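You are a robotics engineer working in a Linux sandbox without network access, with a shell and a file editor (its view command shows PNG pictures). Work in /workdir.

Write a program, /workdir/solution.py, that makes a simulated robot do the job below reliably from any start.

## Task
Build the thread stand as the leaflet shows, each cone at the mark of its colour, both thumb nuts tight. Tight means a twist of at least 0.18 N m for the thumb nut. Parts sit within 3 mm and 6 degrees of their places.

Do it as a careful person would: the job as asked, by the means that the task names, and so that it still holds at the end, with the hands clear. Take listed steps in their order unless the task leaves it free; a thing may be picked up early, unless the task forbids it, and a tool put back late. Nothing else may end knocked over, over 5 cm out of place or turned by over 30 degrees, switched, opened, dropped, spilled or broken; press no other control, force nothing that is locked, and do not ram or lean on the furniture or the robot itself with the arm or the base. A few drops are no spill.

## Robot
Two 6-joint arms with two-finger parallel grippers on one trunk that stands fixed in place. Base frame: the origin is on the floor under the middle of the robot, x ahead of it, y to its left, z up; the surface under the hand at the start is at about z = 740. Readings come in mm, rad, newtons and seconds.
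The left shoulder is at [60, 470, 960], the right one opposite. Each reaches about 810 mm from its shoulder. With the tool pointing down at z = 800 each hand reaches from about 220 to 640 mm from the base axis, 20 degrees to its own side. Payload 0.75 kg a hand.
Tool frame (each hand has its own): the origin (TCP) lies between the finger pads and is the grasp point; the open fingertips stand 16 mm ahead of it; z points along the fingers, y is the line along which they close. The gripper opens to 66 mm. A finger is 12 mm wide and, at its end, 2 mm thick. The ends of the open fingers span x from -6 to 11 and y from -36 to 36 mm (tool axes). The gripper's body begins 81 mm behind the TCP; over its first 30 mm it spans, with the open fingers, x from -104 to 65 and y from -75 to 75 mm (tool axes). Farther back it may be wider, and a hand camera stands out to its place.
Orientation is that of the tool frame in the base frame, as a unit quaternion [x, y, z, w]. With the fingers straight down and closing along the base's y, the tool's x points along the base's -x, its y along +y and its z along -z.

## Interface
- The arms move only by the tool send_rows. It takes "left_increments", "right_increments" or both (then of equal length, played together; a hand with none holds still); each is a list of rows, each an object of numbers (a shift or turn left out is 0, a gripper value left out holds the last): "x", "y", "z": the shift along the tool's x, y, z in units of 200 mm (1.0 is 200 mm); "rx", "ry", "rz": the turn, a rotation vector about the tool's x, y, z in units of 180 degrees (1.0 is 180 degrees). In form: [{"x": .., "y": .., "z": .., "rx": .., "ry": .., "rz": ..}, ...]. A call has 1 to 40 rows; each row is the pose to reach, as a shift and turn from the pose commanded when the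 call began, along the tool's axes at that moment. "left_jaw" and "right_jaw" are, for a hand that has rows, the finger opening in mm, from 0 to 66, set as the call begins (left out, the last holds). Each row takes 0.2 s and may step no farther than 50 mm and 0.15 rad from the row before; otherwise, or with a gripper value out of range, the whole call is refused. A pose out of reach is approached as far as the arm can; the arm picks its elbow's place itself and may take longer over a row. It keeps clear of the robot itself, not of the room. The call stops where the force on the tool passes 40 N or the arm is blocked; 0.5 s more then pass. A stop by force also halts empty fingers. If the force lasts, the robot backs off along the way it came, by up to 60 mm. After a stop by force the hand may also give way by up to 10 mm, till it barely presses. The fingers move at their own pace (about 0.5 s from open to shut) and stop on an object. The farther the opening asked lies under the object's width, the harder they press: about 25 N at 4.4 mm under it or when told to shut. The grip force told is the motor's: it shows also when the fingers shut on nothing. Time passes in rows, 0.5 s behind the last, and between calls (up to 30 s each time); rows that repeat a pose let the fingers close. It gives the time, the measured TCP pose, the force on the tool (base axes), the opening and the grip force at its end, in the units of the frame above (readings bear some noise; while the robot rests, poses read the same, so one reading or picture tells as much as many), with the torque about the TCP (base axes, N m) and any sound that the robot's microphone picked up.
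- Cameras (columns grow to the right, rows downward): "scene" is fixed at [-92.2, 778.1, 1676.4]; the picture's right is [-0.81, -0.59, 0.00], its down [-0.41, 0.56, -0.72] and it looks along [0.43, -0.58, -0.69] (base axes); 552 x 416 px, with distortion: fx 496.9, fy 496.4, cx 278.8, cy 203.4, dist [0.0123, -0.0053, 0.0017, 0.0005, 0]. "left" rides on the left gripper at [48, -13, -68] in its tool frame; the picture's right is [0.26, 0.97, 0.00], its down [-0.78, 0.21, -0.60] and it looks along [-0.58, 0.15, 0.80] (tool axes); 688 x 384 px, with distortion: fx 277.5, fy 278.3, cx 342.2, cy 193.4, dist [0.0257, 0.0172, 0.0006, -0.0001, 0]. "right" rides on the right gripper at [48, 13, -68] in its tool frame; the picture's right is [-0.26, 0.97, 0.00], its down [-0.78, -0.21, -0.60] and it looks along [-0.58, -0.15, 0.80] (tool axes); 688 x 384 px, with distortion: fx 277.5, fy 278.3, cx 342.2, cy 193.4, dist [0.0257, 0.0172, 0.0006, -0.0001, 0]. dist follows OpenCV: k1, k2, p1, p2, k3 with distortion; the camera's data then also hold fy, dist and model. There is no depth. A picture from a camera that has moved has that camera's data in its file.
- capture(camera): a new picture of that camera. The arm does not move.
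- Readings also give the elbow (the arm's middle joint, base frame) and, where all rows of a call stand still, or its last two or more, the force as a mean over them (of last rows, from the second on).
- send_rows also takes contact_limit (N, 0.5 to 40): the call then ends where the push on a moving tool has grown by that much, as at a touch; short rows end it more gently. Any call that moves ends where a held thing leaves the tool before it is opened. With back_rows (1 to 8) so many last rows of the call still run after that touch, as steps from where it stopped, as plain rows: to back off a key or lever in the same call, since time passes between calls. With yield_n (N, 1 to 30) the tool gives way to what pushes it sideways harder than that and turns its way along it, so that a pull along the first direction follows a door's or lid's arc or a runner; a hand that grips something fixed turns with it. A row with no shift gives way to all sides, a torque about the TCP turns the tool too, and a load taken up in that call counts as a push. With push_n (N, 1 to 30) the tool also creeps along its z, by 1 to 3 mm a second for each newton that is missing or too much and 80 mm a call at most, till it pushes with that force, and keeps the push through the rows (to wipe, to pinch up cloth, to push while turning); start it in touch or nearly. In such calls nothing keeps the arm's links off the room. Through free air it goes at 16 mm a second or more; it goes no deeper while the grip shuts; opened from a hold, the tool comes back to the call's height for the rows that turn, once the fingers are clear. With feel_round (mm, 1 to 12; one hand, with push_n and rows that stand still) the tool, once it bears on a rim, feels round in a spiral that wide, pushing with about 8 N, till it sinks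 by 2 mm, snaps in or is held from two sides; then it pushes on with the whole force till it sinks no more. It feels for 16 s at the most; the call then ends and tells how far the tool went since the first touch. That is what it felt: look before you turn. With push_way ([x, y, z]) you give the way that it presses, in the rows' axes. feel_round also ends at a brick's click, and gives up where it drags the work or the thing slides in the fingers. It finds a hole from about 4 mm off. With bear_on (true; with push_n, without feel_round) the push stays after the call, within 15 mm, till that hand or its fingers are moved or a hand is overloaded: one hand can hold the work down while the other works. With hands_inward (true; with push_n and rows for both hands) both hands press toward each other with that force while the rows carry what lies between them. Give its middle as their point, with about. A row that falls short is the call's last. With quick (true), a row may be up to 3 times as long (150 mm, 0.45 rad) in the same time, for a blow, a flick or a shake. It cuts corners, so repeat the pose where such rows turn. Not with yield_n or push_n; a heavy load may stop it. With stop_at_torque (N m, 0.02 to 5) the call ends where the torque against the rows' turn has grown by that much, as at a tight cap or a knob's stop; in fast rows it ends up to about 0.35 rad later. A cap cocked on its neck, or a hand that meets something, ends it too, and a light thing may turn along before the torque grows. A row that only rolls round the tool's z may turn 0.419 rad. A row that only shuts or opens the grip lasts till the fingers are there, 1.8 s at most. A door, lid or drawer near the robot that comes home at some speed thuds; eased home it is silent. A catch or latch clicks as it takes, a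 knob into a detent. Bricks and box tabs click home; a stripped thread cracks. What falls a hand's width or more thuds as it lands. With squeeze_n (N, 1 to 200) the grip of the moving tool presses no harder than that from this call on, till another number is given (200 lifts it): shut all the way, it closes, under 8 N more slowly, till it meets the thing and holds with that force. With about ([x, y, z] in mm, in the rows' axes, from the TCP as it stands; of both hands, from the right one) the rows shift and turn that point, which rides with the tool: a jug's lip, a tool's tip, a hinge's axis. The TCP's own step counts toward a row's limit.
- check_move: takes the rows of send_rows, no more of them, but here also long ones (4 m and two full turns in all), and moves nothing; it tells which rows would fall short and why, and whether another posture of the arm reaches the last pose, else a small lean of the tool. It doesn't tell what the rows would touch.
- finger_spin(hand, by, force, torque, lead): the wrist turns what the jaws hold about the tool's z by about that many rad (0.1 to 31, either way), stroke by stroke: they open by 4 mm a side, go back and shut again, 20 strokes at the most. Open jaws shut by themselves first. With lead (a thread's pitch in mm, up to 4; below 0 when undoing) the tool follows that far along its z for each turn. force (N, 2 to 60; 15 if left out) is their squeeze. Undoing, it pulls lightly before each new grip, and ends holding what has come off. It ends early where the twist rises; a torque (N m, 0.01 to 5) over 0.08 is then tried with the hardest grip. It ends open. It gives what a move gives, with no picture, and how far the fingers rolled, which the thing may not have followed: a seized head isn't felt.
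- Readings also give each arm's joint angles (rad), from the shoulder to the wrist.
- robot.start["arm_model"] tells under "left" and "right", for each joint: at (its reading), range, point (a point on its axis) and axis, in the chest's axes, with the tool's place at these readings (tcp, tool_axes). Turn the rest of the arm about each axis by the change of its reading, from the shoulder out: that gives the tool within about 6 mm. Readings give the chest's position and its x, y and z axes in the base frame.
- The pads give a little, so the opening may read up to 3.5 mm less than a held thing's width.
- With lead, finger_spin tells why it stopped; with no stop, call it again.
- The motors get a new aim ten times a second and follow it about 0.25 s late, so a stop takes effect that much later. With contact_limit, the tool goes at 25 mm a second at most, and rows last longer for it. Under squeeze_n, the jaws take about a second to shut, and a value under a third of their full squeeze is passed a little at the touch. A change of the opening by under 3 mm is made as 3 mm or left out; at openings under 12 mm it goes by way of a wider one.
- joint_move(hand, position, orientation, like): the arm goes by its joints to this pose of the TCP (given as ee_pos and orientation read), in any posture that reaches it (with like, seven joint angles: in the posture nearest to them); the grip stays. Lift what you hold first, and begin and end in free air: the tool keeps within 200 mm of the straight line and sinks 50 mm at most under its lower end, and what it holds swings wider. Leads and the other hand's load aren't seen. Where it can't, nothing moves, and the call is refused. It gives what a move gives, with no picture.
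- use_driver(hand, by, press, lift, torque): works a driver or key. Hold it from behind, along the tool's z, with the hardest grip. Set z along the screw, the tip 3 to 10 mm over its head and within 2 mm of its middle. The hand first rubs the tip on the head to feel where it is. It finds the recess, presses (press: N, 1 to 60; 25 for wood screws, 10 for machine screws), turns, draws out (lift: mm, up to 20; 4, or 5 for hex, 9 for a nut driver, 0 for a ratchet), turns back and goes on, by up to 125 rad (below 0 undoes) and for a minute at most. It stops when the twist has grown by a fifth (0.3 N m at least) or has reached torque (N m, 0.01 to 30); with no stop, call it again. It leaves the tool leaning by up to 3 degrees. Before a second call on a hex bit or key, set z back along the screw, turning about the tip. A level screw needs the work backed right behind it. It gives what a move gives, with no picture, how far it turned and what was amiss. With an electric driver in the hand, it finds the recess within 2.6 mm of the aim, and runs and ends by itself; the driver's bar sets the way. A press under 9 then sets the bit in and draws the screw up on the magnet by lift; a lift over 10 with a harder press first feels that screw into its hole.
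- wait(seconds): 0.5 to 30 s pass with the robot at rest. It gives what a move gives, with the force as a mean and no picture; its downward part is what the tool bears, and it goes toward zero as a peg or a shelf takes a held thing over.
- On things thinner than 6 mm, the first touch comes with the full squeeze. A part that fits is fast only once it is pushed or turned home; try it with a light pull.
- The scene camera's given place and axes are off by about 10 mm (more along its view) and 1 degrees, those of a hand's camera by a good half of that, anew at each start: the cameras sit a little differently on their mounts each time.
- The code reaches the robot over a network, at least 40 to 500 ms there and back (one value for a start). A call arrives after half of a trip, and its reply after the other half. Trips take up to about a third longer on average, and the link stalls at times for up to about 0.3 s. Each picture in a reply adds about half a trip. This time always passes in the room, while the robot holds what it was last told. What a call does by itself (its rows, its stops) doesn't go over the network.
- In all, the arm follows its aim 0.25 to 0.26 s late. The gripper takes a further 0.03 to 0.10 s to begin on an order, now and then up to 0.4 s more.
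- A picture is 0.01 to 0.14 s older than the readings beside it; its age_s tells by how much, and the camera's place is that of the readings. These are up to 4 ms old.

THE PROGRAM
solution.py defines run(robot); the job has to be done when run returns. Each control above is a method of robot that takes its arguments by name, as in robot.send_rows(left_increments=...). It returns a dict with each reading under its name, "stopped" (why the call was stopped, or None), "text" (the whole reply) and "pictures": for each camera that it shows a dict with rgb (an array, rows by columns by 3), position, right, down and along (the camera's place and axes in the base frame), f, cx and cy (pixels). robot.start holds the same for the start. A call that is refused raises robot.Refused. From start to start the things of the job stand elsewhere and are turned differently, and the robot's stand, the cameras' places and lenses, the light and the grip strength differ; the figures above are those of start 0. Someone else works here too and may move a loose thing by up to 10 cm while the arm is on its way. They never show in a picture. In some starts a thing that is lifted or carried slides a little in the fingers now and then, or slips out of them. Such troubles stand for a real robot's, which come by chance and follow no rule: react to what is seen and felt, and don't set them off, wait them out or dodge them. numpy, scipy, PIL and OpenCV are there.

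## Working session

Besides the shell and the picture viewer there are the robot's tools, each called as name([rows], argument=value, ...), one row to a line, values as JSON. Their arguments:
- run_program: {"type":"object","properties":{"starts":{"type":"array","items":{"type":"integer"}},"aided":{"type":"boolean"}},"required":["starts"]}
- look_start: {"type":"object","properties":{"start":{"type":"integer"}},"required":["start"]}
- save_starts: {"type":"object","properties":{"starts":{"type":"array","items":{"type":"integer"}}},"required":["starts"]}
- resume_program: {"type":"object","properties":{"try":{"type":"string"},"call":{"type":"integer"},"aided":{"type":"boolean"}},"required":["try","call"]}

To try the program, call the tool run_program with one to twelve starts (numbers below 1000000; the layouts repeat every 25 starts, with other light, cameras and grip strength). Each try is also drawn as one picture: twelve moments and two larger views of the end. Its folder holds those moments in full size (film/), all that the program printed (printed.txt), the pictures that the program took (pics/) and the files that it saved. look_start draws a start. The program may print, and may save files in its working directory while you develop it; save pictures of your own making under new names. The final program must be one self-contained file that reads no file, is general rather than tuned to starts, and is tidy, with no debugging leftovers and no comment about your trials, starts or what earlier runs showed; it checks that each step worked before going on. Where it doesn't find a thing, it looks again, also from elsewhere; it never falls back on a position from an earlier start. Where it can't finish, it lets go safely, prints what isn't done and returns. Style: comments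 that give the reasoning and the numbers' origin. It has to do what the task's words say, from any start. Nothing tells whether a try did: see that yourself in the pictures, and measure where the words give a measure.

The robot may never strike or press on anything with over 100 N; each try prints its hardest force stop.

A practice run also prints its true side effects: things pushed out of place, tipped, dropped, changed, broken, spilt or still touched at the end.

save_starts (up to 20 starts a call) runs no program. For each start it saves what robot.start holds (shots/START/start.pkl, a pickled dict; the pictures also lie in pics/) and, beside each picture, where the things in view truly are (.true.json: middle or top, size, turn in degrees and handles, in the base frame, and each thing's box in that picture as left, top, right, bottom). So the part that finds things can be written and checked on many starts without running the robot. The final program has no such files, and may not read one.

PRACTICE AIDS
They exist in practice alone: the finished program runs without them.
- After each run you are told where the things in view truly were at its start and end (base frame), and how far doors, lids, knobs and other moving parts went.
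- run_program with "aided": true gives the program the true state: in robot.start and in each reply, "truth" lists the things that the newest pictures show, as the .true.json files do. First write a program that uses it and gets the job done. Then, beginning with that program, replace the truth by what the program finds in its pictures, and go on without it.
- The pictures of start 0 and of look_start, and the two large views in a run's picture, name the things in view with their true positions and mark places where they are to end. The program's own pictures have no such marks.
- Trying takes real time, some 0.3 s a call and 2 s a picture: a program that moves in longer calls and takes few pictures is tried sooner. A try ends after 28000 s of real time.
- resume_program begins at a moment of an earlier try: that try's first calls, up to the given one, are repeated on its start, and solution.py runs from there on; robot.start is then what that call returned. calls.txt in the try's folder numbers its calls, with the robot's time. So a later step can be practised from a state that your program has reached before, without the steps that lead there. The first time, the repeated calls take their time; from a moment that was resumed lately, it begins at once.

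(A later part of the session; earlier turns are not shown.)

```bash
cd /workdir && ls && wc -l src/*.py tools/*.py && cat src/a_geometry.py src/b_shapes.py
```

```text
old
pics
runs
shots
solution.py
src
start0
tools
v
   154 src/a_geometry.py
   304 src/b_shapes.py
   209 src/c_vision.py
    73 src/d_belief.py
   200 src/e_arm.py
   400 src/f_world.py
   114 src/g_trace.py
   255 src/h_plan.py
   307 src/i_handle.py
   298 src/j_job.py
    52 tools/base.py
    56 tools/batch.py
    18 tools/boxes.py
    64 tools/cal.py
    20 tools/ckload.py
    30 tools/dev.py
    33 tools/devlib.py
   115 tools/devrun.py
    58 tools/dims.py
    18 tools/e1.py
    18 tools/e2.py
    27 tools/e3.py
    28 tools/e4.py
     7 tools/exp1.py
    22 tools/exp2.py
    37 tools/fakesim.py
    54 tools/fit_fingers.py
    25 tools/fit_fingers2.py
    64 tools/fit_fingers3.py
    37 tools/fric.py
    22 tools/ident.py
    44 tools/ident2.py
    22 tools/layouts.py
    16 tools/mont.py
    34 tools/off.py
    39 tools/offplan.py
    38 tools/offsurvey.py
    33 tools/offtrace.py
    26 tools/reheld.py
     7 tools/reps.py
    92 tools/sfm.py
    13 tools/snaps.py
     8 tools/sub.py
  3491 total
import contextlib
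import itertools

import cv2
import numpy as np
from scipy.sparse.csgraph import dijkstra
from scipy.spatial.distance import cdist
from scipy.spatial.transform import Rotation
from scipy.stats import qmc


# ----------------------------------------------------------------------------
# Poses and the arm's kinematics.  Lengths are mm, angles rad, poses 4 x 4.
# ----------------------------------------------------------------------------

TABLE_Z = 740.0
UP = np.array([0.0, 0.0, 1.0])
DEG = np.pi / 180

# Link lengths and joint ranges as robot.start["arm_model"] gives them.  Elbow and
# wrist stay bent a little: straight (0.196 and 0 rad), they would lose a freedom.
UPPER_ARM = np.array([59.55, 0.0, 300.0])
FOREARM = 300.0
WRIST_TO_TCP = 199.8
JOINT_LOW = np.array([-3.054, -1.815, 0.27, -3.054, 0.12, -3.054])
JOINT_HIGH = np.array([3.054, 1.222, 3.107, 3.054, 2.199, 3.054])


def unit(v):
    return v / np.maximum(np.linalg.norm(v, axis=-1, keepdims=True), 1e-12)


def wrap(angle, period=2 * np.pi):
    return (angle + period / 2) % period - period / 2


def turn(axis, angle):
    """Rotation matrices about base axis 0, 1 or 2; angle may be an array."""
    c, s = np.cos(angle), np.sin(angle)
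    i, j = (axis + 1) % 3, (axis + 2) % 3
    R = np.zeros(np.shape(angle) + (3, 3))
    R[..., axis, axis] = 1
    R[..., i, i], R[..., i, j], R[..., j, i], R[..., j, j] = c, -s, s, c
    return R


def pose(p=(0, 0, 0), R=np.eye(3)):
    p, R = np.asarray(p, float), np.asarray(R)
    T = np.zeros(np.broadcast_shapes(p.shape[:-1], R.shape[:-2]) + (4, 4))
    T[..., :3, :3], T[..., :3, 3], T[..., 3, 3] = R, p, 1
    return T


def inverse(T):
    Rt = np.swapaxes(T[..., :3, :3], -1, -2)
    return pose(-(Rt @ T[..., :3, 3:])[..., 0], Rt)


def apply(T, points):
    return np.asarray(points, float) @ np.swapaxes(T[..., :3, :3], -1, -2) + (
        T[:3, 3] if T.ndim == 2 else T[..., None, :3, 3])


def twist(v):
    """The pose that lies a small shift v[:3] and turn v[3:] from the origin."""
    return pose(v[:3], Rotation.from_rotvec(v[3:]).as_matrix())


def untwist(T):
    return np.r_[T[:3, 3], Rotation.from_matrix(T[:3, :3]).as_rotvec()]


def adjoint(T):
    """Carries a twist from the frame T to the frame in which T is given."""
    R = T[:3, :3]
    return np.block([[R, np.cross(T[:3, 3], R.T).T], [np.zeros((3, 3)), R]])


def shifted(T, by):
    return pose(T[..., :3, 3] + by, T[..., :3, :3])


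def raised(T, height):
    return shifted(T, np.multiply.outer(height, UP))


def backed(T, distance):
    """A tool pose, drawn back along its fingers."""
    return T @ pose(np.multiply.outer(distance, -UP))


def standing(x, y, z, yaw=0.0):
    return pose(np.stack(np.broadcast_arrays(x, y, z), -1), turn(2, yaw))


def yaw_of(T):
    return np.arctan2(T[1, 0], T[0, 0])


def tilt_of(T):
    return np.arccos(np.clip(T[2, 2], -1, 1))


def leaning(azimuth, lean):
    """Tool axes with the closing line level and the fingers pointing down,
    leaned toward the azimuth.  The camera is on the side they lean away from."""
    return turn(2, azimuth) @ turn(1, np.pi - np.asarray(lean))


def link_poses(q):
    """Elbow, wrist and tool pose in the shoulder's frame, for joint angles (..., 6)."""
    upper = turn(2, q[..., 0]) @ turn(1, q[..., 1])
    fore = upper @ turn(1, q[..., 2])
    tool = fore @ turn(2, q[..., 3]) @ turn(1, q[..., 4]) @ turn(2, q[..., 5])
    elbow = upper @ UPPER_ARM
    wrist = elbow + FOREARM * fore[..., 2]
    return elbow, wrist, pose(wrist + WRIST_TO_TCP * tool[..., 2], tool)


def forward(q):
    return link_poses(q)[2]


def joints_for(T):
    """Joint angles for tool poses in the shoulder's frame, with the wrist pitched
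    down.  Beyond the reach the arm comes out straight, which is out of range."""
    w = T[..., :3, 3] - WRIST_TO_TCP * T[..., :3, 2]
    upper, crank = np.linalg.norm(UPPER_ARM), np.arctan2(UPPER_ARM[0], UPPER_ARM[2])
    bend = np.arccos(np.clip(((w * w).sum(-1) - upper ** 2 - FOREARM ** 2) / (2 * upper * FOREARM), -1, 1))
    waist = np.arctan2(w[..., 1], w[..., 0])
    shoulder = (np.arctan2(np.hypot(w[..., 0], w[..., 1]), w[..., 2]) - crank
                - np.arctan2(FOREARM * np.sin(bend), upper + FOREARM * np.cos(bend)))
    fore = turn(2, waist) @ turn(1, shoulder + bend + crank)
    M = np.swapaxes(fore, -1, -2) @ T[..., :3, :3]
    return np.stack([waist, shoulder, bend + crank, np.arctan2(M[..., 1, 2], M[..., 0, 2]),
                     np.arccos(np.clip(M[..., 2, 2], -1, 1)),
                     np.arctan2(M[..., 2, 1], -M[..., 2, 0])], -1)


def in_range(q, margin=0.0):
    return ((q > JOINT_LOW + margin) & (q < JOINT_HIGH - margin)).all(-1)


def jacobian(q):
    """The tool's twist, in its own frame, for each joint's turn."""
    moved = inverse(forward(q)) @ forward(q + 1e-4 * np.eye(6))
    return np.c_[moved[:, :3, 3], Rotation.from_matrix(moved[:, :3, :3]).as_rotvec()].T / 1e-4


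def polyline(corners, count):
    """count points on each leg of a line through the corners, with the last corner."""
    corners = np.asarray(corners, float)
    legs = [np.linspace(a, b, count, endpoint=False) for a, b in zip(corners, corners[1:])]
    return np.vstack(legs + [corners[-1:]])
# ----------------------------------------------------------------------------
# Shapes: the edges that a camera can find on a part, and its solid bodies.
# ----------------------------------------------------------------------------

# How a face differs from what lies across its edge, as weights on R, G, B.
# White parts beat the wood most in blue, green ones fall short of it in red.
WHITE = (0.0, 0.2, 0.8)
LIT = (0.33, 0.34, 0.33)
DARK = (-0.45, -0.4, -0.15)
GREEN = (-1.0, 0.0, 0.0)
ANY = (0.0, 0.0, 0.0)       # a change of colour, either way


class Shape:
    """Edges are kept as samples.  Each lies between a main face and a second
    one.  It is an outline where one of them is seen and a crease where both are."""

    def __init__(self):
        self.parts = []         # sampled edges
        self.flanks = []        # cone flanks, whose outline depends on the view
        self.boxes = []         # (low corner, high corner)
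        self.drums = []         # (x, y, z low, z high, r low, r high)

    def add_edge(self, points, tangent, main, second, outline, crease):
        n = len(points)
        looks = [np.full(3, np.nan) if look is None else look for look in (outline, crease)]
        self.parts.append([np.broadcast_to(np.asarray(a, float), (n, 3))
                           for a in (points, tangent, main, second, *looks)])

    def line(self, a, b, main, second, outline, crease=None, step=4.0):
        a, b = np.array(a, float), np.array(b, float)
        n = int(np.clip(round(np.linalg.norm(b - a) / step), 4, 48))
        t = np.linspace(0.5, n - 0.5, n)[:, None] / n * 0.9 + 0.05
        self.add_edge(a + t * (b - a), unit(b - a), unit(np.array(main, float)),
                      unit(np.array(second, float)), outline, crease)

    def ring(self, r, z, main, second, outline, crease=None, at=(0, 0), n=24):
        """A level circle; the faces' normals are given as (outward, upward).
        Each quarter counts as an edge of its own."""
        for a in np.split((np.arange(n) + 0.5) * 2 * np.pi / n, 4):
            out = np.c_[np.cos(a), np.sin(a), 0 * a]
            self.add_edge(r * out + (*at, z), np.cross(UP, out), unit(main[0] * out + main[1] * UP),
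                          unit(second[0] * out + second[1] * UP), outline, crease)

    def frame(self, half_x, half_y, z, up, outline, crease=None, at=(0, 0), hole=False, step=4.0):
        """The four edges of a level face that looks up (1) or down (-1), or of a hole in it."""
        corners = np.array([(1, 1), (-1, 1), (-1, -1), (1, -1), (1, 1)]) * (half_x, half_y)
        for a, b in zip(corners, corners[1:]):
            wall = unit(np.r_[a + b, 0.0]) * (-1 if hole else 1)
            self.line((*(a + at), z), (*(b + at), z), up * UP, wall, outline, crease, step)

    def uprights(self, half_x, half_y, low, high, outline, crease, at=(0, 0), step=4.0):
        for sx, sy in ((1, 1), (-1, 1), (-1, -1), (1, -1)):
            x, y = at[0] + sx * half_x, at[1] + sy * half_y
            self.line((x, y, low), (x, y, high), (sx, 0, 0), (0, sy, 0), outline, crease, step)

    def drum(self, low, high, r_low, r_high, look=None, at=(0, 0), n=6):
        self.drums.append((*at, low, high, r_low, r_high))
        if look is not None:
            self.flanks.append((*at, low, high, r_low, r_high, look, n))

    def box(self, half_x, half_y, low, high, at=(0, 0)):
        self.boxes.append((np.array([at[0] - half_x, at[1] - half_y, low]),
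                           np.array([at[0] + half_x, at[1] + half_y, high])))

    def edges(self, eye):
        """The samples as seen from eye: points, tangents, a direction into the
        face that is seen, its look (NaN if the edge is hidden) and edge numbers."""
        points, tangent, main, second, outline, crease = (np.vstack(a) for a in zip(*self.parts))
        group = np.repeat(np.arange(len(self.parts)), [len(p[0]) for p in self.parts])
        ray = unit(eye - points)
        facing = np.c_[(main * ray).sum(1), (second * ray).sum(1)]
        sees_main, sees_second = (facing > 0.02).T
        # A face seen nearly edge-on puts two edges too close together to tell apart.
        look = np.where((sees_main & sees_second)[:, None], crease, outline)
        look[~(sees_main | sees_second)] = np.nan
        own, other = (np.where(sees_main[:, None], a, b) for a, b in ((main, second), (second, main)))
        into = unit((own * other).sum(1)[:, None] * own - other)
        found = [(points, tangent, into, look, group)]
        for x, y, low, high, r_low, r_high, look, n in self.flanks:
            slope = (r_high - r_low) / (high - low)
            cosine = (r_low + slope * (eye[2] - low)) / max(np.hypot(eye[0] - x, eye[1] - y), 1e-6)
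            z = np.linspace(low, high, 2 * n + 1)[1::2, None]
            for way in (1, -1):
                a = np.arctan2(eye[1] - y, eye[0] - x) + way * np.arccos(np.clip(cosine, -1, 1))
                out = np.array([np.cos(a), np.sin(a), 0])
                found.append(((x, y, 0) + (r_low + slope * (z - low)) * out + z * UP,
                              np.tile(unit(UP + slope * out), (n, 1)), np.tile(-out, (n, 1)),
                              np.tile(look if abs(cosine) < 0.97 else (np.nan,) * 3, (n, 1)),
                              np.full(n, len(self.parts) + len(found))))
        return [np.concatenate(a) for a in zip(*found)]

    def hides(self, eye, points, margin):
        """Whether the body, grown by margin, cuts the lines from eye to points."""
        way = points - eye
        way = np.where(np.abs(way) < 1e-9, 1e-9, way)
        end = 1 - 1.5 / np.linalg.norm(way, axis=1)     # an edge does not hide itself
        hidden = np.zeros(len(points), bool)
        for low, high in self.boxes:
            a, b = (low - margin - eye) / way, (high + margin - eye) / way
            hidden |= np.maximum(np.minimum(a, b).max(1), 0) < np.minimum(np.maximum(a, b).min(1), end)
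        for x, y, low, high, r_low, r_high in self.drums:
            a, b = (low - margin - eye[2]) / way[:, 2], (high + margin - eye[2]) / way[:, 2]
            start, stop = np.maximum(np.minimum(a, b), 0), np.minimum(np.maximum(a, b), end)
            slope = (r_high - r_low) / (high - low)
            r, dr, off = r_low + margin + slope * (eye[2] - low), slope * way[:, 2], eye[:2] - (x, y)
            square = (way[:, :2] ** 2).sum(1) - dr ** 2
            linear = way[:, :2] @ off - r * dr
            nearest = np.clip(-linear / np.where(square > 1e-9, square, 1e-9), start, np.maximum(stop, start))
            inside = [square * t * t + 2 * linear * t + off @ off - r * r < 0 for t in (start, stop, nearest)]
            hidden |= (start < stop) & np.any(inside, 0)
        return hidden

    def distance(self, points):
        """From points (n x 3) to the nearest solid body; below 0 inside it."""
        beyond = [np.maximum(low - points, points - high) for low, high in self.boxes]
        for x, y, low, high, r_low, r_high in self.drums:
            radius = np.interp(points[:, 2], (low, high), (r_low, r_high))
            slant = (high - low) / np.hypot(high - low, r_high - r_low)
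            beyond.append(np.c_[(np.hypot(points[:, 0] - x, points[:, 1] - y) - radius) * slant,
                                np.maximum(low - points[:, 2], points[:, 2] - high)])
        return np.min([np.linalg.norm(np.maximum(b, 0), axis=1) + np.minimum(b.max(1), 0) for b in beyond], 0)

    def corners(self):
        """Points whose convex hull is the shape's."""
        circle = turn(2, np.arange(12) * np.pi / 6)[:, :, 0]
        return np.vstack([list(itertools.product(*zip(low, high))) for low, high in self.boxes]
                         + [r * circle + (x, y, z) for x, y, low, high, r_low, r_high in self.drums
                            for r, z in ((r_low, low), (r_high, high))])


# The parts, measured in calibrated close-ups.  Each stands on z = 0 with its middle
# on the z axis; the foot's and the bar's length lies along y.
SPINDLES = (110.0, 0.0, -110.0)
SOCKETS = (187.0, -187.0)
PLATE_TOP, SOCKET_TOP, SPINDLE_TOP = 14.2, 38.8, 115.0
HUB_TOP, HOLDER_TOP, NUT_TOP = 20.5, 33.8, 18.3
POST_SHOULDER, POST_TOP = 215.0, 237.0
BAR_TOP, REST_TOP, RACK_FLOOR = 7.8, 14.0, 8.0
RACK_SLOTS = (30.0, -30.0)
BENCH_FRONT, MAT_EDGE = -405.0, -355.0      # x and y from the leaflet's lower edge; the mat is the right neighbour's
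TOP, BOTTOM, OUTSIDE, INSIDE = (0, 1), (0, -1), (1, 0), (-1, 0)


def foot_shape():
    s = Shape()
    s.box(57.9, 204.8, 0, PLATE_TOP)
    s.frame(57.9, 204.8, PLATE_TOP, 1, WHITE, WHITE, step=6)
    s.frame(57.9, 204.8, 4.3, -1, WHITE, step=9)
    for y in SPINDLES:
        s.drum(PLATE_TOP, SPINDLE_TOP - 2, 4, 4, ANY, (0, y), n=12)
        s.ring(3.2, SPINDLE_TOP - 1, TOP, OUTSIDE, WHITE, None, (0, y), n=8)
        for way in (1, -1):     # the ends of the colour mark on the front face
            end = y + 22 * way
            s.line((-57.9, end, 6.3), (-57.9, end, 12.2), (-1, 0, 0), (0.1, -way, 0), WHITE, WHITE, step=10)
    for y in SOCKETS:
        s.box(14, 14, PLATE_TOP, SOCKET_TOP - 3, (0, y))
        s.frame(9.5, 9.5, SOCKET_TOP - 2.5, 1, None, LIT, (0, y), hole=True, step=3)
    return s


def dish_shape():
    s = Shape()
    s.drum(0, 3, 52.5, 52.5)
    s.drum(3, HUB_TOP, 10.5, 10.5)
    s.ring(53.7, 7.9, TOP, (1, -0.3), WHITE, WHITE, n=72)
    s.ring(10.5, HUB_TOP, TOP, OUTSIDE, None, LIT)
    s.ring(4.3, HUB_TOP, TOP, INSIDE, LIT, LIT, n=16)
    return s


def holder_shape():
    s = Shape()
    s.drum(0, 12, 14.3, 14.3, DARK, n=3)
    s.drum(12, HOLDER_TOP, 14.1, 10.9, DARK)
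    s.ring(14.1, 0, BOTTOM, OUTSIDE, DARK)
    s.ring(14.1, 12, (1, 0.2), OUTSIDE, DARK)
    s.ring(10.9, HOLDER_TOP, TOP, (1, 0.2), DARK, LIT)
    for z, face in ((0, BOTTOM), (HOLDER_TOP, TOP)):
        s.ring(4.1, z, face, INSIDE, LIT, LIT, n=12)
    return s


def nut_shape():
    s = Shape()
    s.drum(0, 6, 8.1, 8.1)
    s.drum(6, NUT_TOP, 13.8, 13.8, DARK, n=4)
    s.ring(8.1, 0, BOTTOM, OUTSIDE, DARK, n=16)
    s.ring(13.7, 6, BOTTOM, OUTSIDE, DARK)
    s.ring(13.5, NUT_TOP - 0.1, TOP, OUTSIDE, DARK)
    s.ring(12.9, NUT_TOP, TOP, OUTSIDE, None, LIT, n=16)        # inside the chamfer
    for z, face in ((0, BOTTOM), (NUT_TOP, TOP)):
        s.ring(3.15, z, face, INSIDE, LIT, LIT, n=12)
    return s


def post_shape():
    s = Shape()
    s.box(8, 8, 0, POST_SHOULDER)
    s.drum(POST_SHOULDER, POST_TOP - 1, 2.8, 2.8, ANY, n=5)
    for low, high in ((2, 70), (70, 140), (140, POST_SHOULDER)):
        s.uprights(8, 8, low, high, ANY, ANY, step=6)
    s.frame(8, 8, 0, -1, ANY, step=3)
    s.frame(8, 8, POST_SHOULDER, 1, ANY, ANY, step=3)
    return s


def cone_shape():
    s = Shape()
    s.drum(0.3, 32, 46, 25.4, GREEN)
    s.drum(32, 141, 23.4, 23.4, ANY, n=14)
    s.drum(141, 164, 23.4, 14)
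    s.drum(164, 171.5, 13.7, 12.9, ANY, n=3)
    s.drum(171.5, 174, 12.9, 11.3)
    s.ring(46, 0.3, (1, 1), BOTTOM, GREEN, n=48)
    s.ring(14, 164, OUTSIDE, (1, 0.5), None, ANY, n=32)
    s.ring(9.8, 174, TOP, INSIDE, LIT, LIT, n=16)
    return s


def bar_shape():
    s = Shape()
    s.box(12, 201.9, 0, BAR_TOP)
    s.frame(12, 201.9, BAR_TOP, 1, WHITE, WHITE)
    s.frame(12, 201.9, 0, -1, WHITE, step=8)
    for y in SOCKETS:
        s.ring(3.4, BAR_TOP, TOP, INSIDE, WHITE, WHITE, (0, y), n=12)
    for y in SPINDLES:
        s.ring(2, BAR_TOP, TOP, INSIDE, WHITE, WHITE, (0, y), n=8)
    return s


def rack_shape():
    """The black block in which the posts wait."""
    s = Shape()
    s.box(52, 22, 0, RACK_FLOOR)
    s.frame(52, 22, RACK_FLOOR, 1, DARK)
    s.frame(52, 22, 0, -1, DARK)
    for x in RACK_SLOTS:
        s.box(14, 14, RACK_FLOOR, 32, (x, 0))
    return s


def rests_shape():
    """The two black blocks on which the bar waits."""
    s = Shape()
    for y in (70, -70):
        s.box(24, 16, 0, REST_TOP, (0, y))
    return s


def leaflet_shape():
    """An A3 sheet that leans back by 28 degrees from its lower edge; its body is a stair."""
    s = Shape()
    face, top = turn(1, 28 * DEG) @ (-1, 0, 0), turn(1, 28 * DEG) @ (0, 0, 297)
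    s.line((0, -210, 1), (0, 210, 1), face, -UP, WHITE, step=10)
    for y in (210, -210):
        s.line((0, y, 1), top / 2 + (0, y, 0), face, (40, y, 0), ANY, ANY, step=10)
    for x, _, z in np.arange(6)[:, None] / 6 * top:
        s.box(80 - x / 2, 210, z, z + top[2] / 6, (82 + x / 2, 0))
    return s


def surroundings_shape():
    """What to keep clear of, measured from the middle of the leaflet's lower edge."""
    s = Shape()
    for x, y, top in (((BENCH_FRONT, 600), (-2000, 2000), 0),   # the bench
                      ((-900, -460), (-2000, 2000), 95),        # the robot's platform
                      ((200, 600), (-2000, 2000), 900),         # the wall
                      ((-265, -115), (385, 540), 30),           # the left neighbour's tray,
                      ((-410, 0), (480, 1500), 40),             # small parts,
                      ((-280, 0), (540, 1500), 140),            # work
                      ((-45, 200), (385, 1500), 300),           # and leaflet
                      ((-410, 200), (-1500, -420), 60),         # the right neighbour's parts
                      ((-20, 200), (-1500, -480), 300)):        # and leaflet
        s.box(np.ptp(x) / 2, np.ptp(y) / 2, -200, top, (np.mean(x), np.mean(y)))
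    return s


def fingers_shape(gap):
    """The fingers' outline in the tool frame, as the hand's camera sees it."""
    s = Shape()
    for way in (1, -1):
        g = way * gap / 2
        s.line((8.1, g, 16), (-1.8, g, 16), (0, -way, 0), (0, 0, 1), DARK, step=1.5)
        s.line((-1.8, g, 16), (-21.9, g + 5.55 * way, -40), (0, -way, 0), (-1, 0, 0.25), DARK, step=2.5)
        s.line((8.1, g + 1.9 * way, 16), (14.4, g + 15.9 * way, -16), (1, 0, 0.25), (0, way, 0.4), DARK, step=1.5)
    return s


def hand_spheres(gap):
    """Spheres (x, y, z, r) that fill the hand, in the tool frame.  The sizes follow the
    task's figures and pictures of one hand by the other."""
    g = gap / 2
    rods = [[(0, 0, -105, 27), (0, 0, -200, 34)],                   # motor and wrist
            [(-45, 0, -115, 14), (-80, 0, -110, 28)],               # bracket with its box
            [(54, -14, -76, 14), (54, 14, -76, 14)],                # camera
            [(-8, -48, -84, 19), (-8, 48, -84, 19)], [(6, -48, -84, 19), (6, 48, -84, 19)]]     # rail
    for way in (1, -1):
        for x in (-13, 10):
            rods.append([(x / 4 + 2, way * (g + 9), -10, 7), (x, way * (g + 17), -45, 12),
                         (x, way * (g + 22), -72, 15)])
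        rods.append([(3, way * (g + 1), 16, 0), (3, way * (g + 4), 2, 0)])    # the tips, as points
    return np.vstack([polyline(rod, max(1, round(np.linalg.norm(np.subtract(*rod[:2])) / 22))) for rod in rods])
```

```bash
cd /workdir && cat src/h_plan.py
```

```text
# ----------------------------------------------------------------------------
# Planning: grips, free spots, places to look from, and ways between them.
# ----------------------------------------------------------------------------

class Hold:
    """How a kind is gripped: across this width, at one of these heights on its axis and
    with one of these leans (degrees, the best first), reach mm short of the fingertips."""

    def __init__(self, width, opening, reach, heights, leans, azimuth=0.0, lean_cost=0.1):
        self.width, self.opening = width, opening
        self.pinch = np.array([3.2, 0.0, 16 - reach])       # the pads' middle line is at x = 3.2
        choices = list(itertools.product(heights, leans))
        self.grips = np.array([pose(height * UP, leaning(azimuth, lean * DEG)) @ pose(-self.pinch)
                               for height, lean in choices])
        self.costs = np.array([abs(height - heights[0]) / 25 + abs(lean - leans[0]) * lean_cost
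                               for height, lean in choices])


# The hand's rail is 67 mm behind the TCP, so over a spindle the hand has to lean.
HOLDS = {DISH: Hold(21, 44, 6, [13], [30, 25, 35, 40, 45, 50]),
         HOLDER: Hold(28, 46, 6, [10], [25, 10, 15, 20, 30, 35, 40, 45, 50]),
         POST: Hold(16, 40, 12, [165, 150, 180], [35, 25, 40, 45, 50, 55, 60]),
         CONE: Hold(46.8, 66, 12, [125], [30, 20, 40, 50]),
         BAR: Hold(24, 44, 7, [4, 6.5, 9], [10, 0, 20, 30], azimuth=np.pi / 2),
         NUT: Hold(27.4, 44, 5, [12], [0, 10, 20, 30, 35, 40, 45, 50])}
# A fallen part is gripped near its centre of mass, with whatever lean its two poses call for.
LEANS = np.arange(-180, 180, 5)
FALLEN_HOLDS = {HOLDER: Hold(28, 46, 6, [10], LEANS, lean_cost=0), NUT: Hold(27.4, 44, 5, [12], LEANS, lean_cost=0),
                CONE: Hold(46.8, 66, 12, [100, 125, 75], LEANS[::2], lean_cost=0),
                POST: Hold(16, 40, 3, [130, 160, 100], LEANS[::2], lean_cost=0)}

APPROACH = 55.0         # the hand comes and goes along its fingers, this far
NARROW, AMPLE = 4.0, 14.0       # the least clearance at a grip, and what is as good as any
JOINT_MM = np.array([450, 450, 350, 120, 150, 80])      # about how far a radian of each joint moves the hand


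def hold_for(part):
    return part.fallen and FALLEN_HOLDS.get(part.kind) or HOLDS[part.kind]


class Move:
    """A part's way to a goal: by which arm, with which tool pose in the part's frame."""

    def __init__(self, score, arm, part, grip, goal):
        self.score, self.arm, self.part, self.grip, self.goal = score, arm, part, grip, goal
        self.hold = hold_for(part)


def best_of(moves):
    return max((move for move in moves if move and move.score > -np.inf), key=lambda move: move.score, default=None)


class Planner(Tracer):
    def __init__(self, robot):
        super().__init__(robot)
        self.setbacks = 0       # since the last step was done; each makes the choices more random

    def distance(self, points, reach, but=()):
        """From points (n x 3) to the nearest thing; parts count only within reach."""
        free = SURROUNDINGS.distance(apply(inverse(self.leaflet.pose), points))
        for part in self.parts:
            if part not in but and not (part.lost and part.parent is None):
                local = apply(inverse(part.pose), points)
                near = ((local > part.kind.low - reach) & (local < part.kind.high + reach)).all(1)
                if near.any():
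                    free[near] = np.minimum(free[near], part.kind.shape.distance(local[near]))
        return free

    def clearance(self, arm, q, gap, but=(), travelling=False):
        """The arm's least distance to anything, for joint angles (..., 6).  On the
        way its load counts too, and so do the other arm and parts that may be anywhere."""
        centres, radii = arm.spheres(q, gap, travelling)
        points, radii = centres.reshape(-1, 3), np.broadcast_to(radii, centres.shape[:-1]).ravel()
        free = self.distance(points, 70, [*but, arm.load]) - radii
        if travelling:
            other = self.other(arm)
            others, sizes = other.spheres(other.q, other.gap)
            free = np.minimum(free, (cdist(points, others) - sizes).min(1) - radii - 15)
            if self.lost():     # going lower than their tops is possible, but dear
                top = TABLE_Z + max(part.kind.high[2] for part in self.lost())
                free = np.minimum(free, np.maximum(points[:, 2] - radii - top, 15))
        else:
            free[radii == 0] *= 3       # the fingertips are placed by sight, and need less room
        return free.reshape(centres.shape[:-1]).min(-1)

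    def rate(self, arm, kind, stands, grips, rise, but=()):
        """For parts standing at these poses (n) and these grips (m): the score of the best
        of the part's turns, and that turned grip.  The hand has to come in along its
        fingers and go up by rise, with room and well within its joints' ranges."""
        turned = kind.turns @ grips[:, None]
        T = stands[:, None, None] @ turned
        usable = (T[..., 2, 2] < -0.3) & (np.abs(T[..., 2, 1]) < 0.45)     # from above, closing about level
        usable[usable] = in_range(arm.joints(T[usable]), 0.04)
        scores = np.where(usable, 0.0, -np.inf)
        for index in np.array_split(np.flatnonzero(scores == 0), 1 + (scores == 0).sum() // 300):
            at = T.reshape(-1, 4, 4)[index]
            q = arm.joints(np.array([at, backed(at, APPROACH / 2), backed(at, APPROACH),
                                     raised(at, rise / 2), raised(at, rise + 12)]))
            room = np.full(len(at), -np.inf)
            possible = in_range(q, 0.04).all(0)
            if possible.any():
                room[possible] = self.clearance(arm, q[:, possible], HOLDS[kind].opening, but).min(0)
            strain = (12 * np.maximum(0.6 - q[..., 2], 0) + 12 * np.maximum(0.45 - q[..., 4], 0)
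                      + 1.5 * np.abs(q[..., 3]) + 0.7 * np.abs(q[..., 5])).max(0)
            scores.flat[index] = np.where(room > NARROW, np.minimum(room, AMPLE) - strain, -np.inf)
        scores -= self.random.uniform(0, 1.5 * min(self.setbacks, 4), scores.shape)
        return scores.max(-1), turned[np.arange(len(grips)), scores.argmax(-1)]

    def ways_to_take(self, arm, part):
        """The score and the grip for each way to take the part from where it is."""
        scores, grips = self.rate(arm, part.kind, part.pose[None], hold_for(part).grips, part.lift)
        return scores[0], grips[0]

    def link(self, arm, part, hold, scores, stands, rise):
        """Given the scores of the ways to hold at one end of a move: for each of these
        poses at its other end, the best score of the whole move and that way's number."""
        usable = np.flatnonzero(scores > -np.inf)
        if not len(usable) or not len(stands):
            return np.full(len(stands), -np.inf), np.zeros(len(stands), int)
        there = self.rate(arm, part.kind, stands, hold.grips[usable], rise, [part])[0]
        both = 0.8 * np.minimum(there, scores[usable]) + 0.1 * (there + scores[usable]) - hold.costs[usable]
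        return both.max(1), usable[both.argmax(1)]

    def moves(self, part, stands, rise):
        """For each of these poses, the best single move that takes the part there, or None."""
        found = []
        for arm in self.arms:
            picks, grips = self.ways_to_take(arm, part)
            scores, ways = self.link(arm, part, hold_for(part), picks, stands, rise)
            found.append([Move(score, arm, part, grips[way], stand) for score, way, stand in zip(scores, ways, stands)])
        return [best_of(options) for options in zip(*found)]

    @contextlib.contextmanager
    def supposing(self, poses):
        """Plans as if the parts in this dict stood at the poses given for them."""
        real = {part: (part.parent, part.local) for part in poses}
        for part, T in poses.items():
            part.parent, part.local = None, T
        yield
        for part in poses:
            part.parent, part.local = real[part]

    def spots(self, part, arms, count=70, tilt=0.0, sway=0.0):
        """Some poses in which the part has room on the bench, within reach of one arm out of each of
        these lists.  Its tilt may be larger by up to sway.  A part on its side may roll, and keeps off the edge."""
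        kind = part.kind
        points = apply(self.leaflet.pose, self.random.uniform((BENCH_FRONT, MAT_EDGE, 0), (-20, 400, 0), (1500, 3)))
        for choice in arms:
            points = points[sum(np.linalg.norm(points - arm.shoulder[:3, 3], axis=1) < 760 for arm in choice)
                            + np.zeros(len(points)) > 0]
        yaws, sways = self.random.uniform(0, (2 * np.pi, sway), (len(points), 2)).T
        T = kind.lying(*points.T[:2], yaws, tilt + sways)
        body = np.maximum(apply(T, np.vstack([kind.outline, kind.body])), (-np.inf, -np.inf, TABLE_Z + 13))
        room = self.distance(body.reshape(-1, 3), 30, [part]).reshape(body.shape[:2]).min(1)
        front = apply(inverse(self.leaflet.pose), body)[..., 0].min(1) - BENCH_FRONT
        return T[(room > 9 + kind.high[2] / 25) & (front > (40 if tilt else 10 - 0.4 * kind.radius))][:count]

    def relays(self, part, goals, rise, meanwhile=(), tilt=0.0, sway=0.0):
        """Moves to free spots from which the part can go on to one of these poses, by another
        grip or the other hand, once other parts stand as the dict meanwhile has them."""
        hold = (FALLEN_HOLDS if tilt else HOLDS)[part.kind]
        takers = [arm for arm in self.arms if self.ways_to_take(arm, part)[0].max() > -np.inf]
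        with self.supposing(dict(meanwhile)):
            ways = {arm: self.rate(arm, part.kind, goals, hold.grips, rise, [part])[0].max(0) for arm in self.arms}
        givers = [arm for arm in ways if ways[arm].max() > -np.inf]
        spots = self.spots(part, [takers, givers], 200 if tilt else 70, tilt, sway)
        if not len(spots):
            return []
        resting = part.kind.lying(*apply(spots, [part.kind.middle])[:, 0].T[:2], np.arctan2(-spots[:, 0, 1], spots[:, 1, 1]), tilt)
        with self.supposing(dict(meanwhile)):
            onward = np.max([self.link(arm, part, hold, ways[arm], resting, LIFT)[0] for arm in givers], 0)
        if tilt:        # any new way of lying may help more than none
            onward = np.maximum(onward, self.random.uniform(-25, -15, len(onward)))
        moves = self.moves(part, spots[onward > -np.inf], LIFT)
        for move, score in zip(moves, onward[onward > -np.inf]):
            if move:
                move.score = min(move.score, score) - np.linalg.norm((move.goal - part.pose)[:2, 3]) / 250
        return [move for move in moves if move]

    def vantage(self, arm, points, distance, slant):
        """A free tool pose whose camera has most of these points in plain view, from about
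        this far, looking about slant degrees off the vertical.  None if there is none."""
        count, mount = 1500, arm.camera.local
        R = leaning(self.random.uniform(-np.pi, np.pi, count), self.random.normal(slant - 33, 9, count) * DEG)
        way = unit(R @ mount[:3, :3] @ (0, -0.2, 1) + self.random.normal(0, 0.2, (count, 3)))
        T = pose(np.mean(points, 0) - distance * way - R @ mount[:3, 3], R)
        q = arm.joints(T)
        usable = np.flatnonzero(in_range(q, 0.12) & (np.abs(q[:, 3]) < 1.2))[:150]
        usable = usable[self.clearance(arm, q[usable], FULL_GAP, travelling=True) > 22] if len(usable) else usable
        fringe = (np.asarray(points)[:, None] + 0.06 * distance * np.vstack([np.eye(3)[:2], -np.eye(3)[:2], [0, 0, 0]])).reshape(-1, 3)
        scores = [Shot(arm, q[k], self.other(arm), self.open_view[arm]).plain(fringe, self.known()).mean()
                  - abs(np.arccos(-way[k, 2]) / DEG - slant) / 150 - np.abs(q[k] - arm.q).max() / 30 for k in usable]
        if not len(usable) or max(scores) < 0.15:
            return None
        earlier = [unit(np.mean(points, 0) - shot.camera[:3, 3]) for shot in self.trail]    # a search needs new sides
        novelty = cdist(way[usable], earlier + [UP]).min(1).clip(0, 0.7)
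        return T[usable[np.argmax(np.array(scores) * (0.5 + novelty))]]

    def stepping_stones(self, arm, goal, count=900):
        """Joint angles between which a way from the arm to the goal may lead: random ones,
        mostly higher and nearer the shoulder, and those straight up or back from either end."""
        T = arm.tool(arm.q + np.clip(self.random.uniform(-0.25, 1.25, (count, 1)), 0, 1) * (goal - arm.q))
        scale, home = self.random.uniform(15, 150, (count, 1)), unit((arm.shoulder - T)[:, :3, 3] * (1, 1, 0))
        T = shifted(T, scale * (0.8 * self.random.standard_normal((count, 3)) + 0.5 * home + UP))
        T[:, :3, :3] = turn(2, self.random.normal(0, scale[:, 0] / 300)) @ T[:, :3, :3]
        steps = np.array([20, 45, 80, 130, 200.0])
        q = arm.joints(np.vstack([away(arm.tool(end), steps) for away in (raised, backed) for end in (arm.q, goal)] + [T]))
        return q[in_range(q, 0.05)][:400]

    def route(self, arm, goal):
        """Joint angles row by row from the arm to the goal.  A lazy roadmap: the cheapest way
        over the stones is checked, and costs more the closer it passes to anything."""
        nodes = np.vstack([arm.q, goal, self.stepping_stones(arm, goal)])
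        room = self.clearance(arm, nodes, arm.gap, travelling=True)
        nodes, room = (a[(room > 14) | (np.arange(len(room)) < 2)] for a in (nodes, room))
        lengths, roomy, checked = cdist(nodes * JOINT_MM, nodes * JOINT_MM), np.clip(room, 10, 90), {}
        costs = lengths + 60 + lengths ** 2 / (roomy + roomy[:, None])      # until checked, long tight legs are suspect

        def along(a, b):
            return np.linspace(nodes[a], nodes[b], int(lengths[a, b] / 10) + 2)

        def check(a, b):
            free = self.clearance(arm, along(a, b), arm.gap, travelling=True)
            gone = np.linspace(0, lengths[a, b], len(free))
            floor = np.minimum(11, np.minimum(room[a] + 0.15 * gone, room[b] + 0.15 * gone[::-1]) - 1.5)
            costs[a, b] = costs[b, a] = (np.inf if (free < floor).any()
                                         else lengths[a, b] + 60 + 1.5 * np.maximum(32 - free, 0).sum())
            checked[a, b], checked[b, a] = free, free[::-1]

        for tries in range(300):
            total, before = dijkstra(costs, indices=0, return_predecessors=True)
            if total[1] == np.inf:
                break
            way = [1]
            while way[0]:
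                way.insert(0, before[way[0]])
            legs = list(zip(way, way[1:]))
            if all(leg in checked for leg in legs):
                if all(leg in checked for leg in itertools.combinations(way, 2)):
                    return np.vstack([paced(along(a, b), lengths[a, b], checked[a, b]) for a, b in legs])
                legs = itertools.combinations(way, 2)       # a free way: now try its short cuts
            for leg in set(legs) - set(checked):
                check(*leg)
        raise Trouble(f"the {arm.side} arm finds no free way")


def paced(line, length, room):
    """Rows along a straight line of joint angles: slower where there is little room,
    and starting and ending gently, since the arm lags and would cut the corner."""
    marks, done, rows = np.linspace(0, length, len(line)), 0.0, []
    while done < length:
        near = room[np.abs(marks - done - 15) < 45].min()
        done += min(np.clip(near, 12, 42), 12 + 0.8 * done, 6 + 0.55 * (length - done))
        rows.append(line[0] + (line[-1] - line[0]) * min(done / length, 1))
    return np.array(rows + [line[-1]])
```

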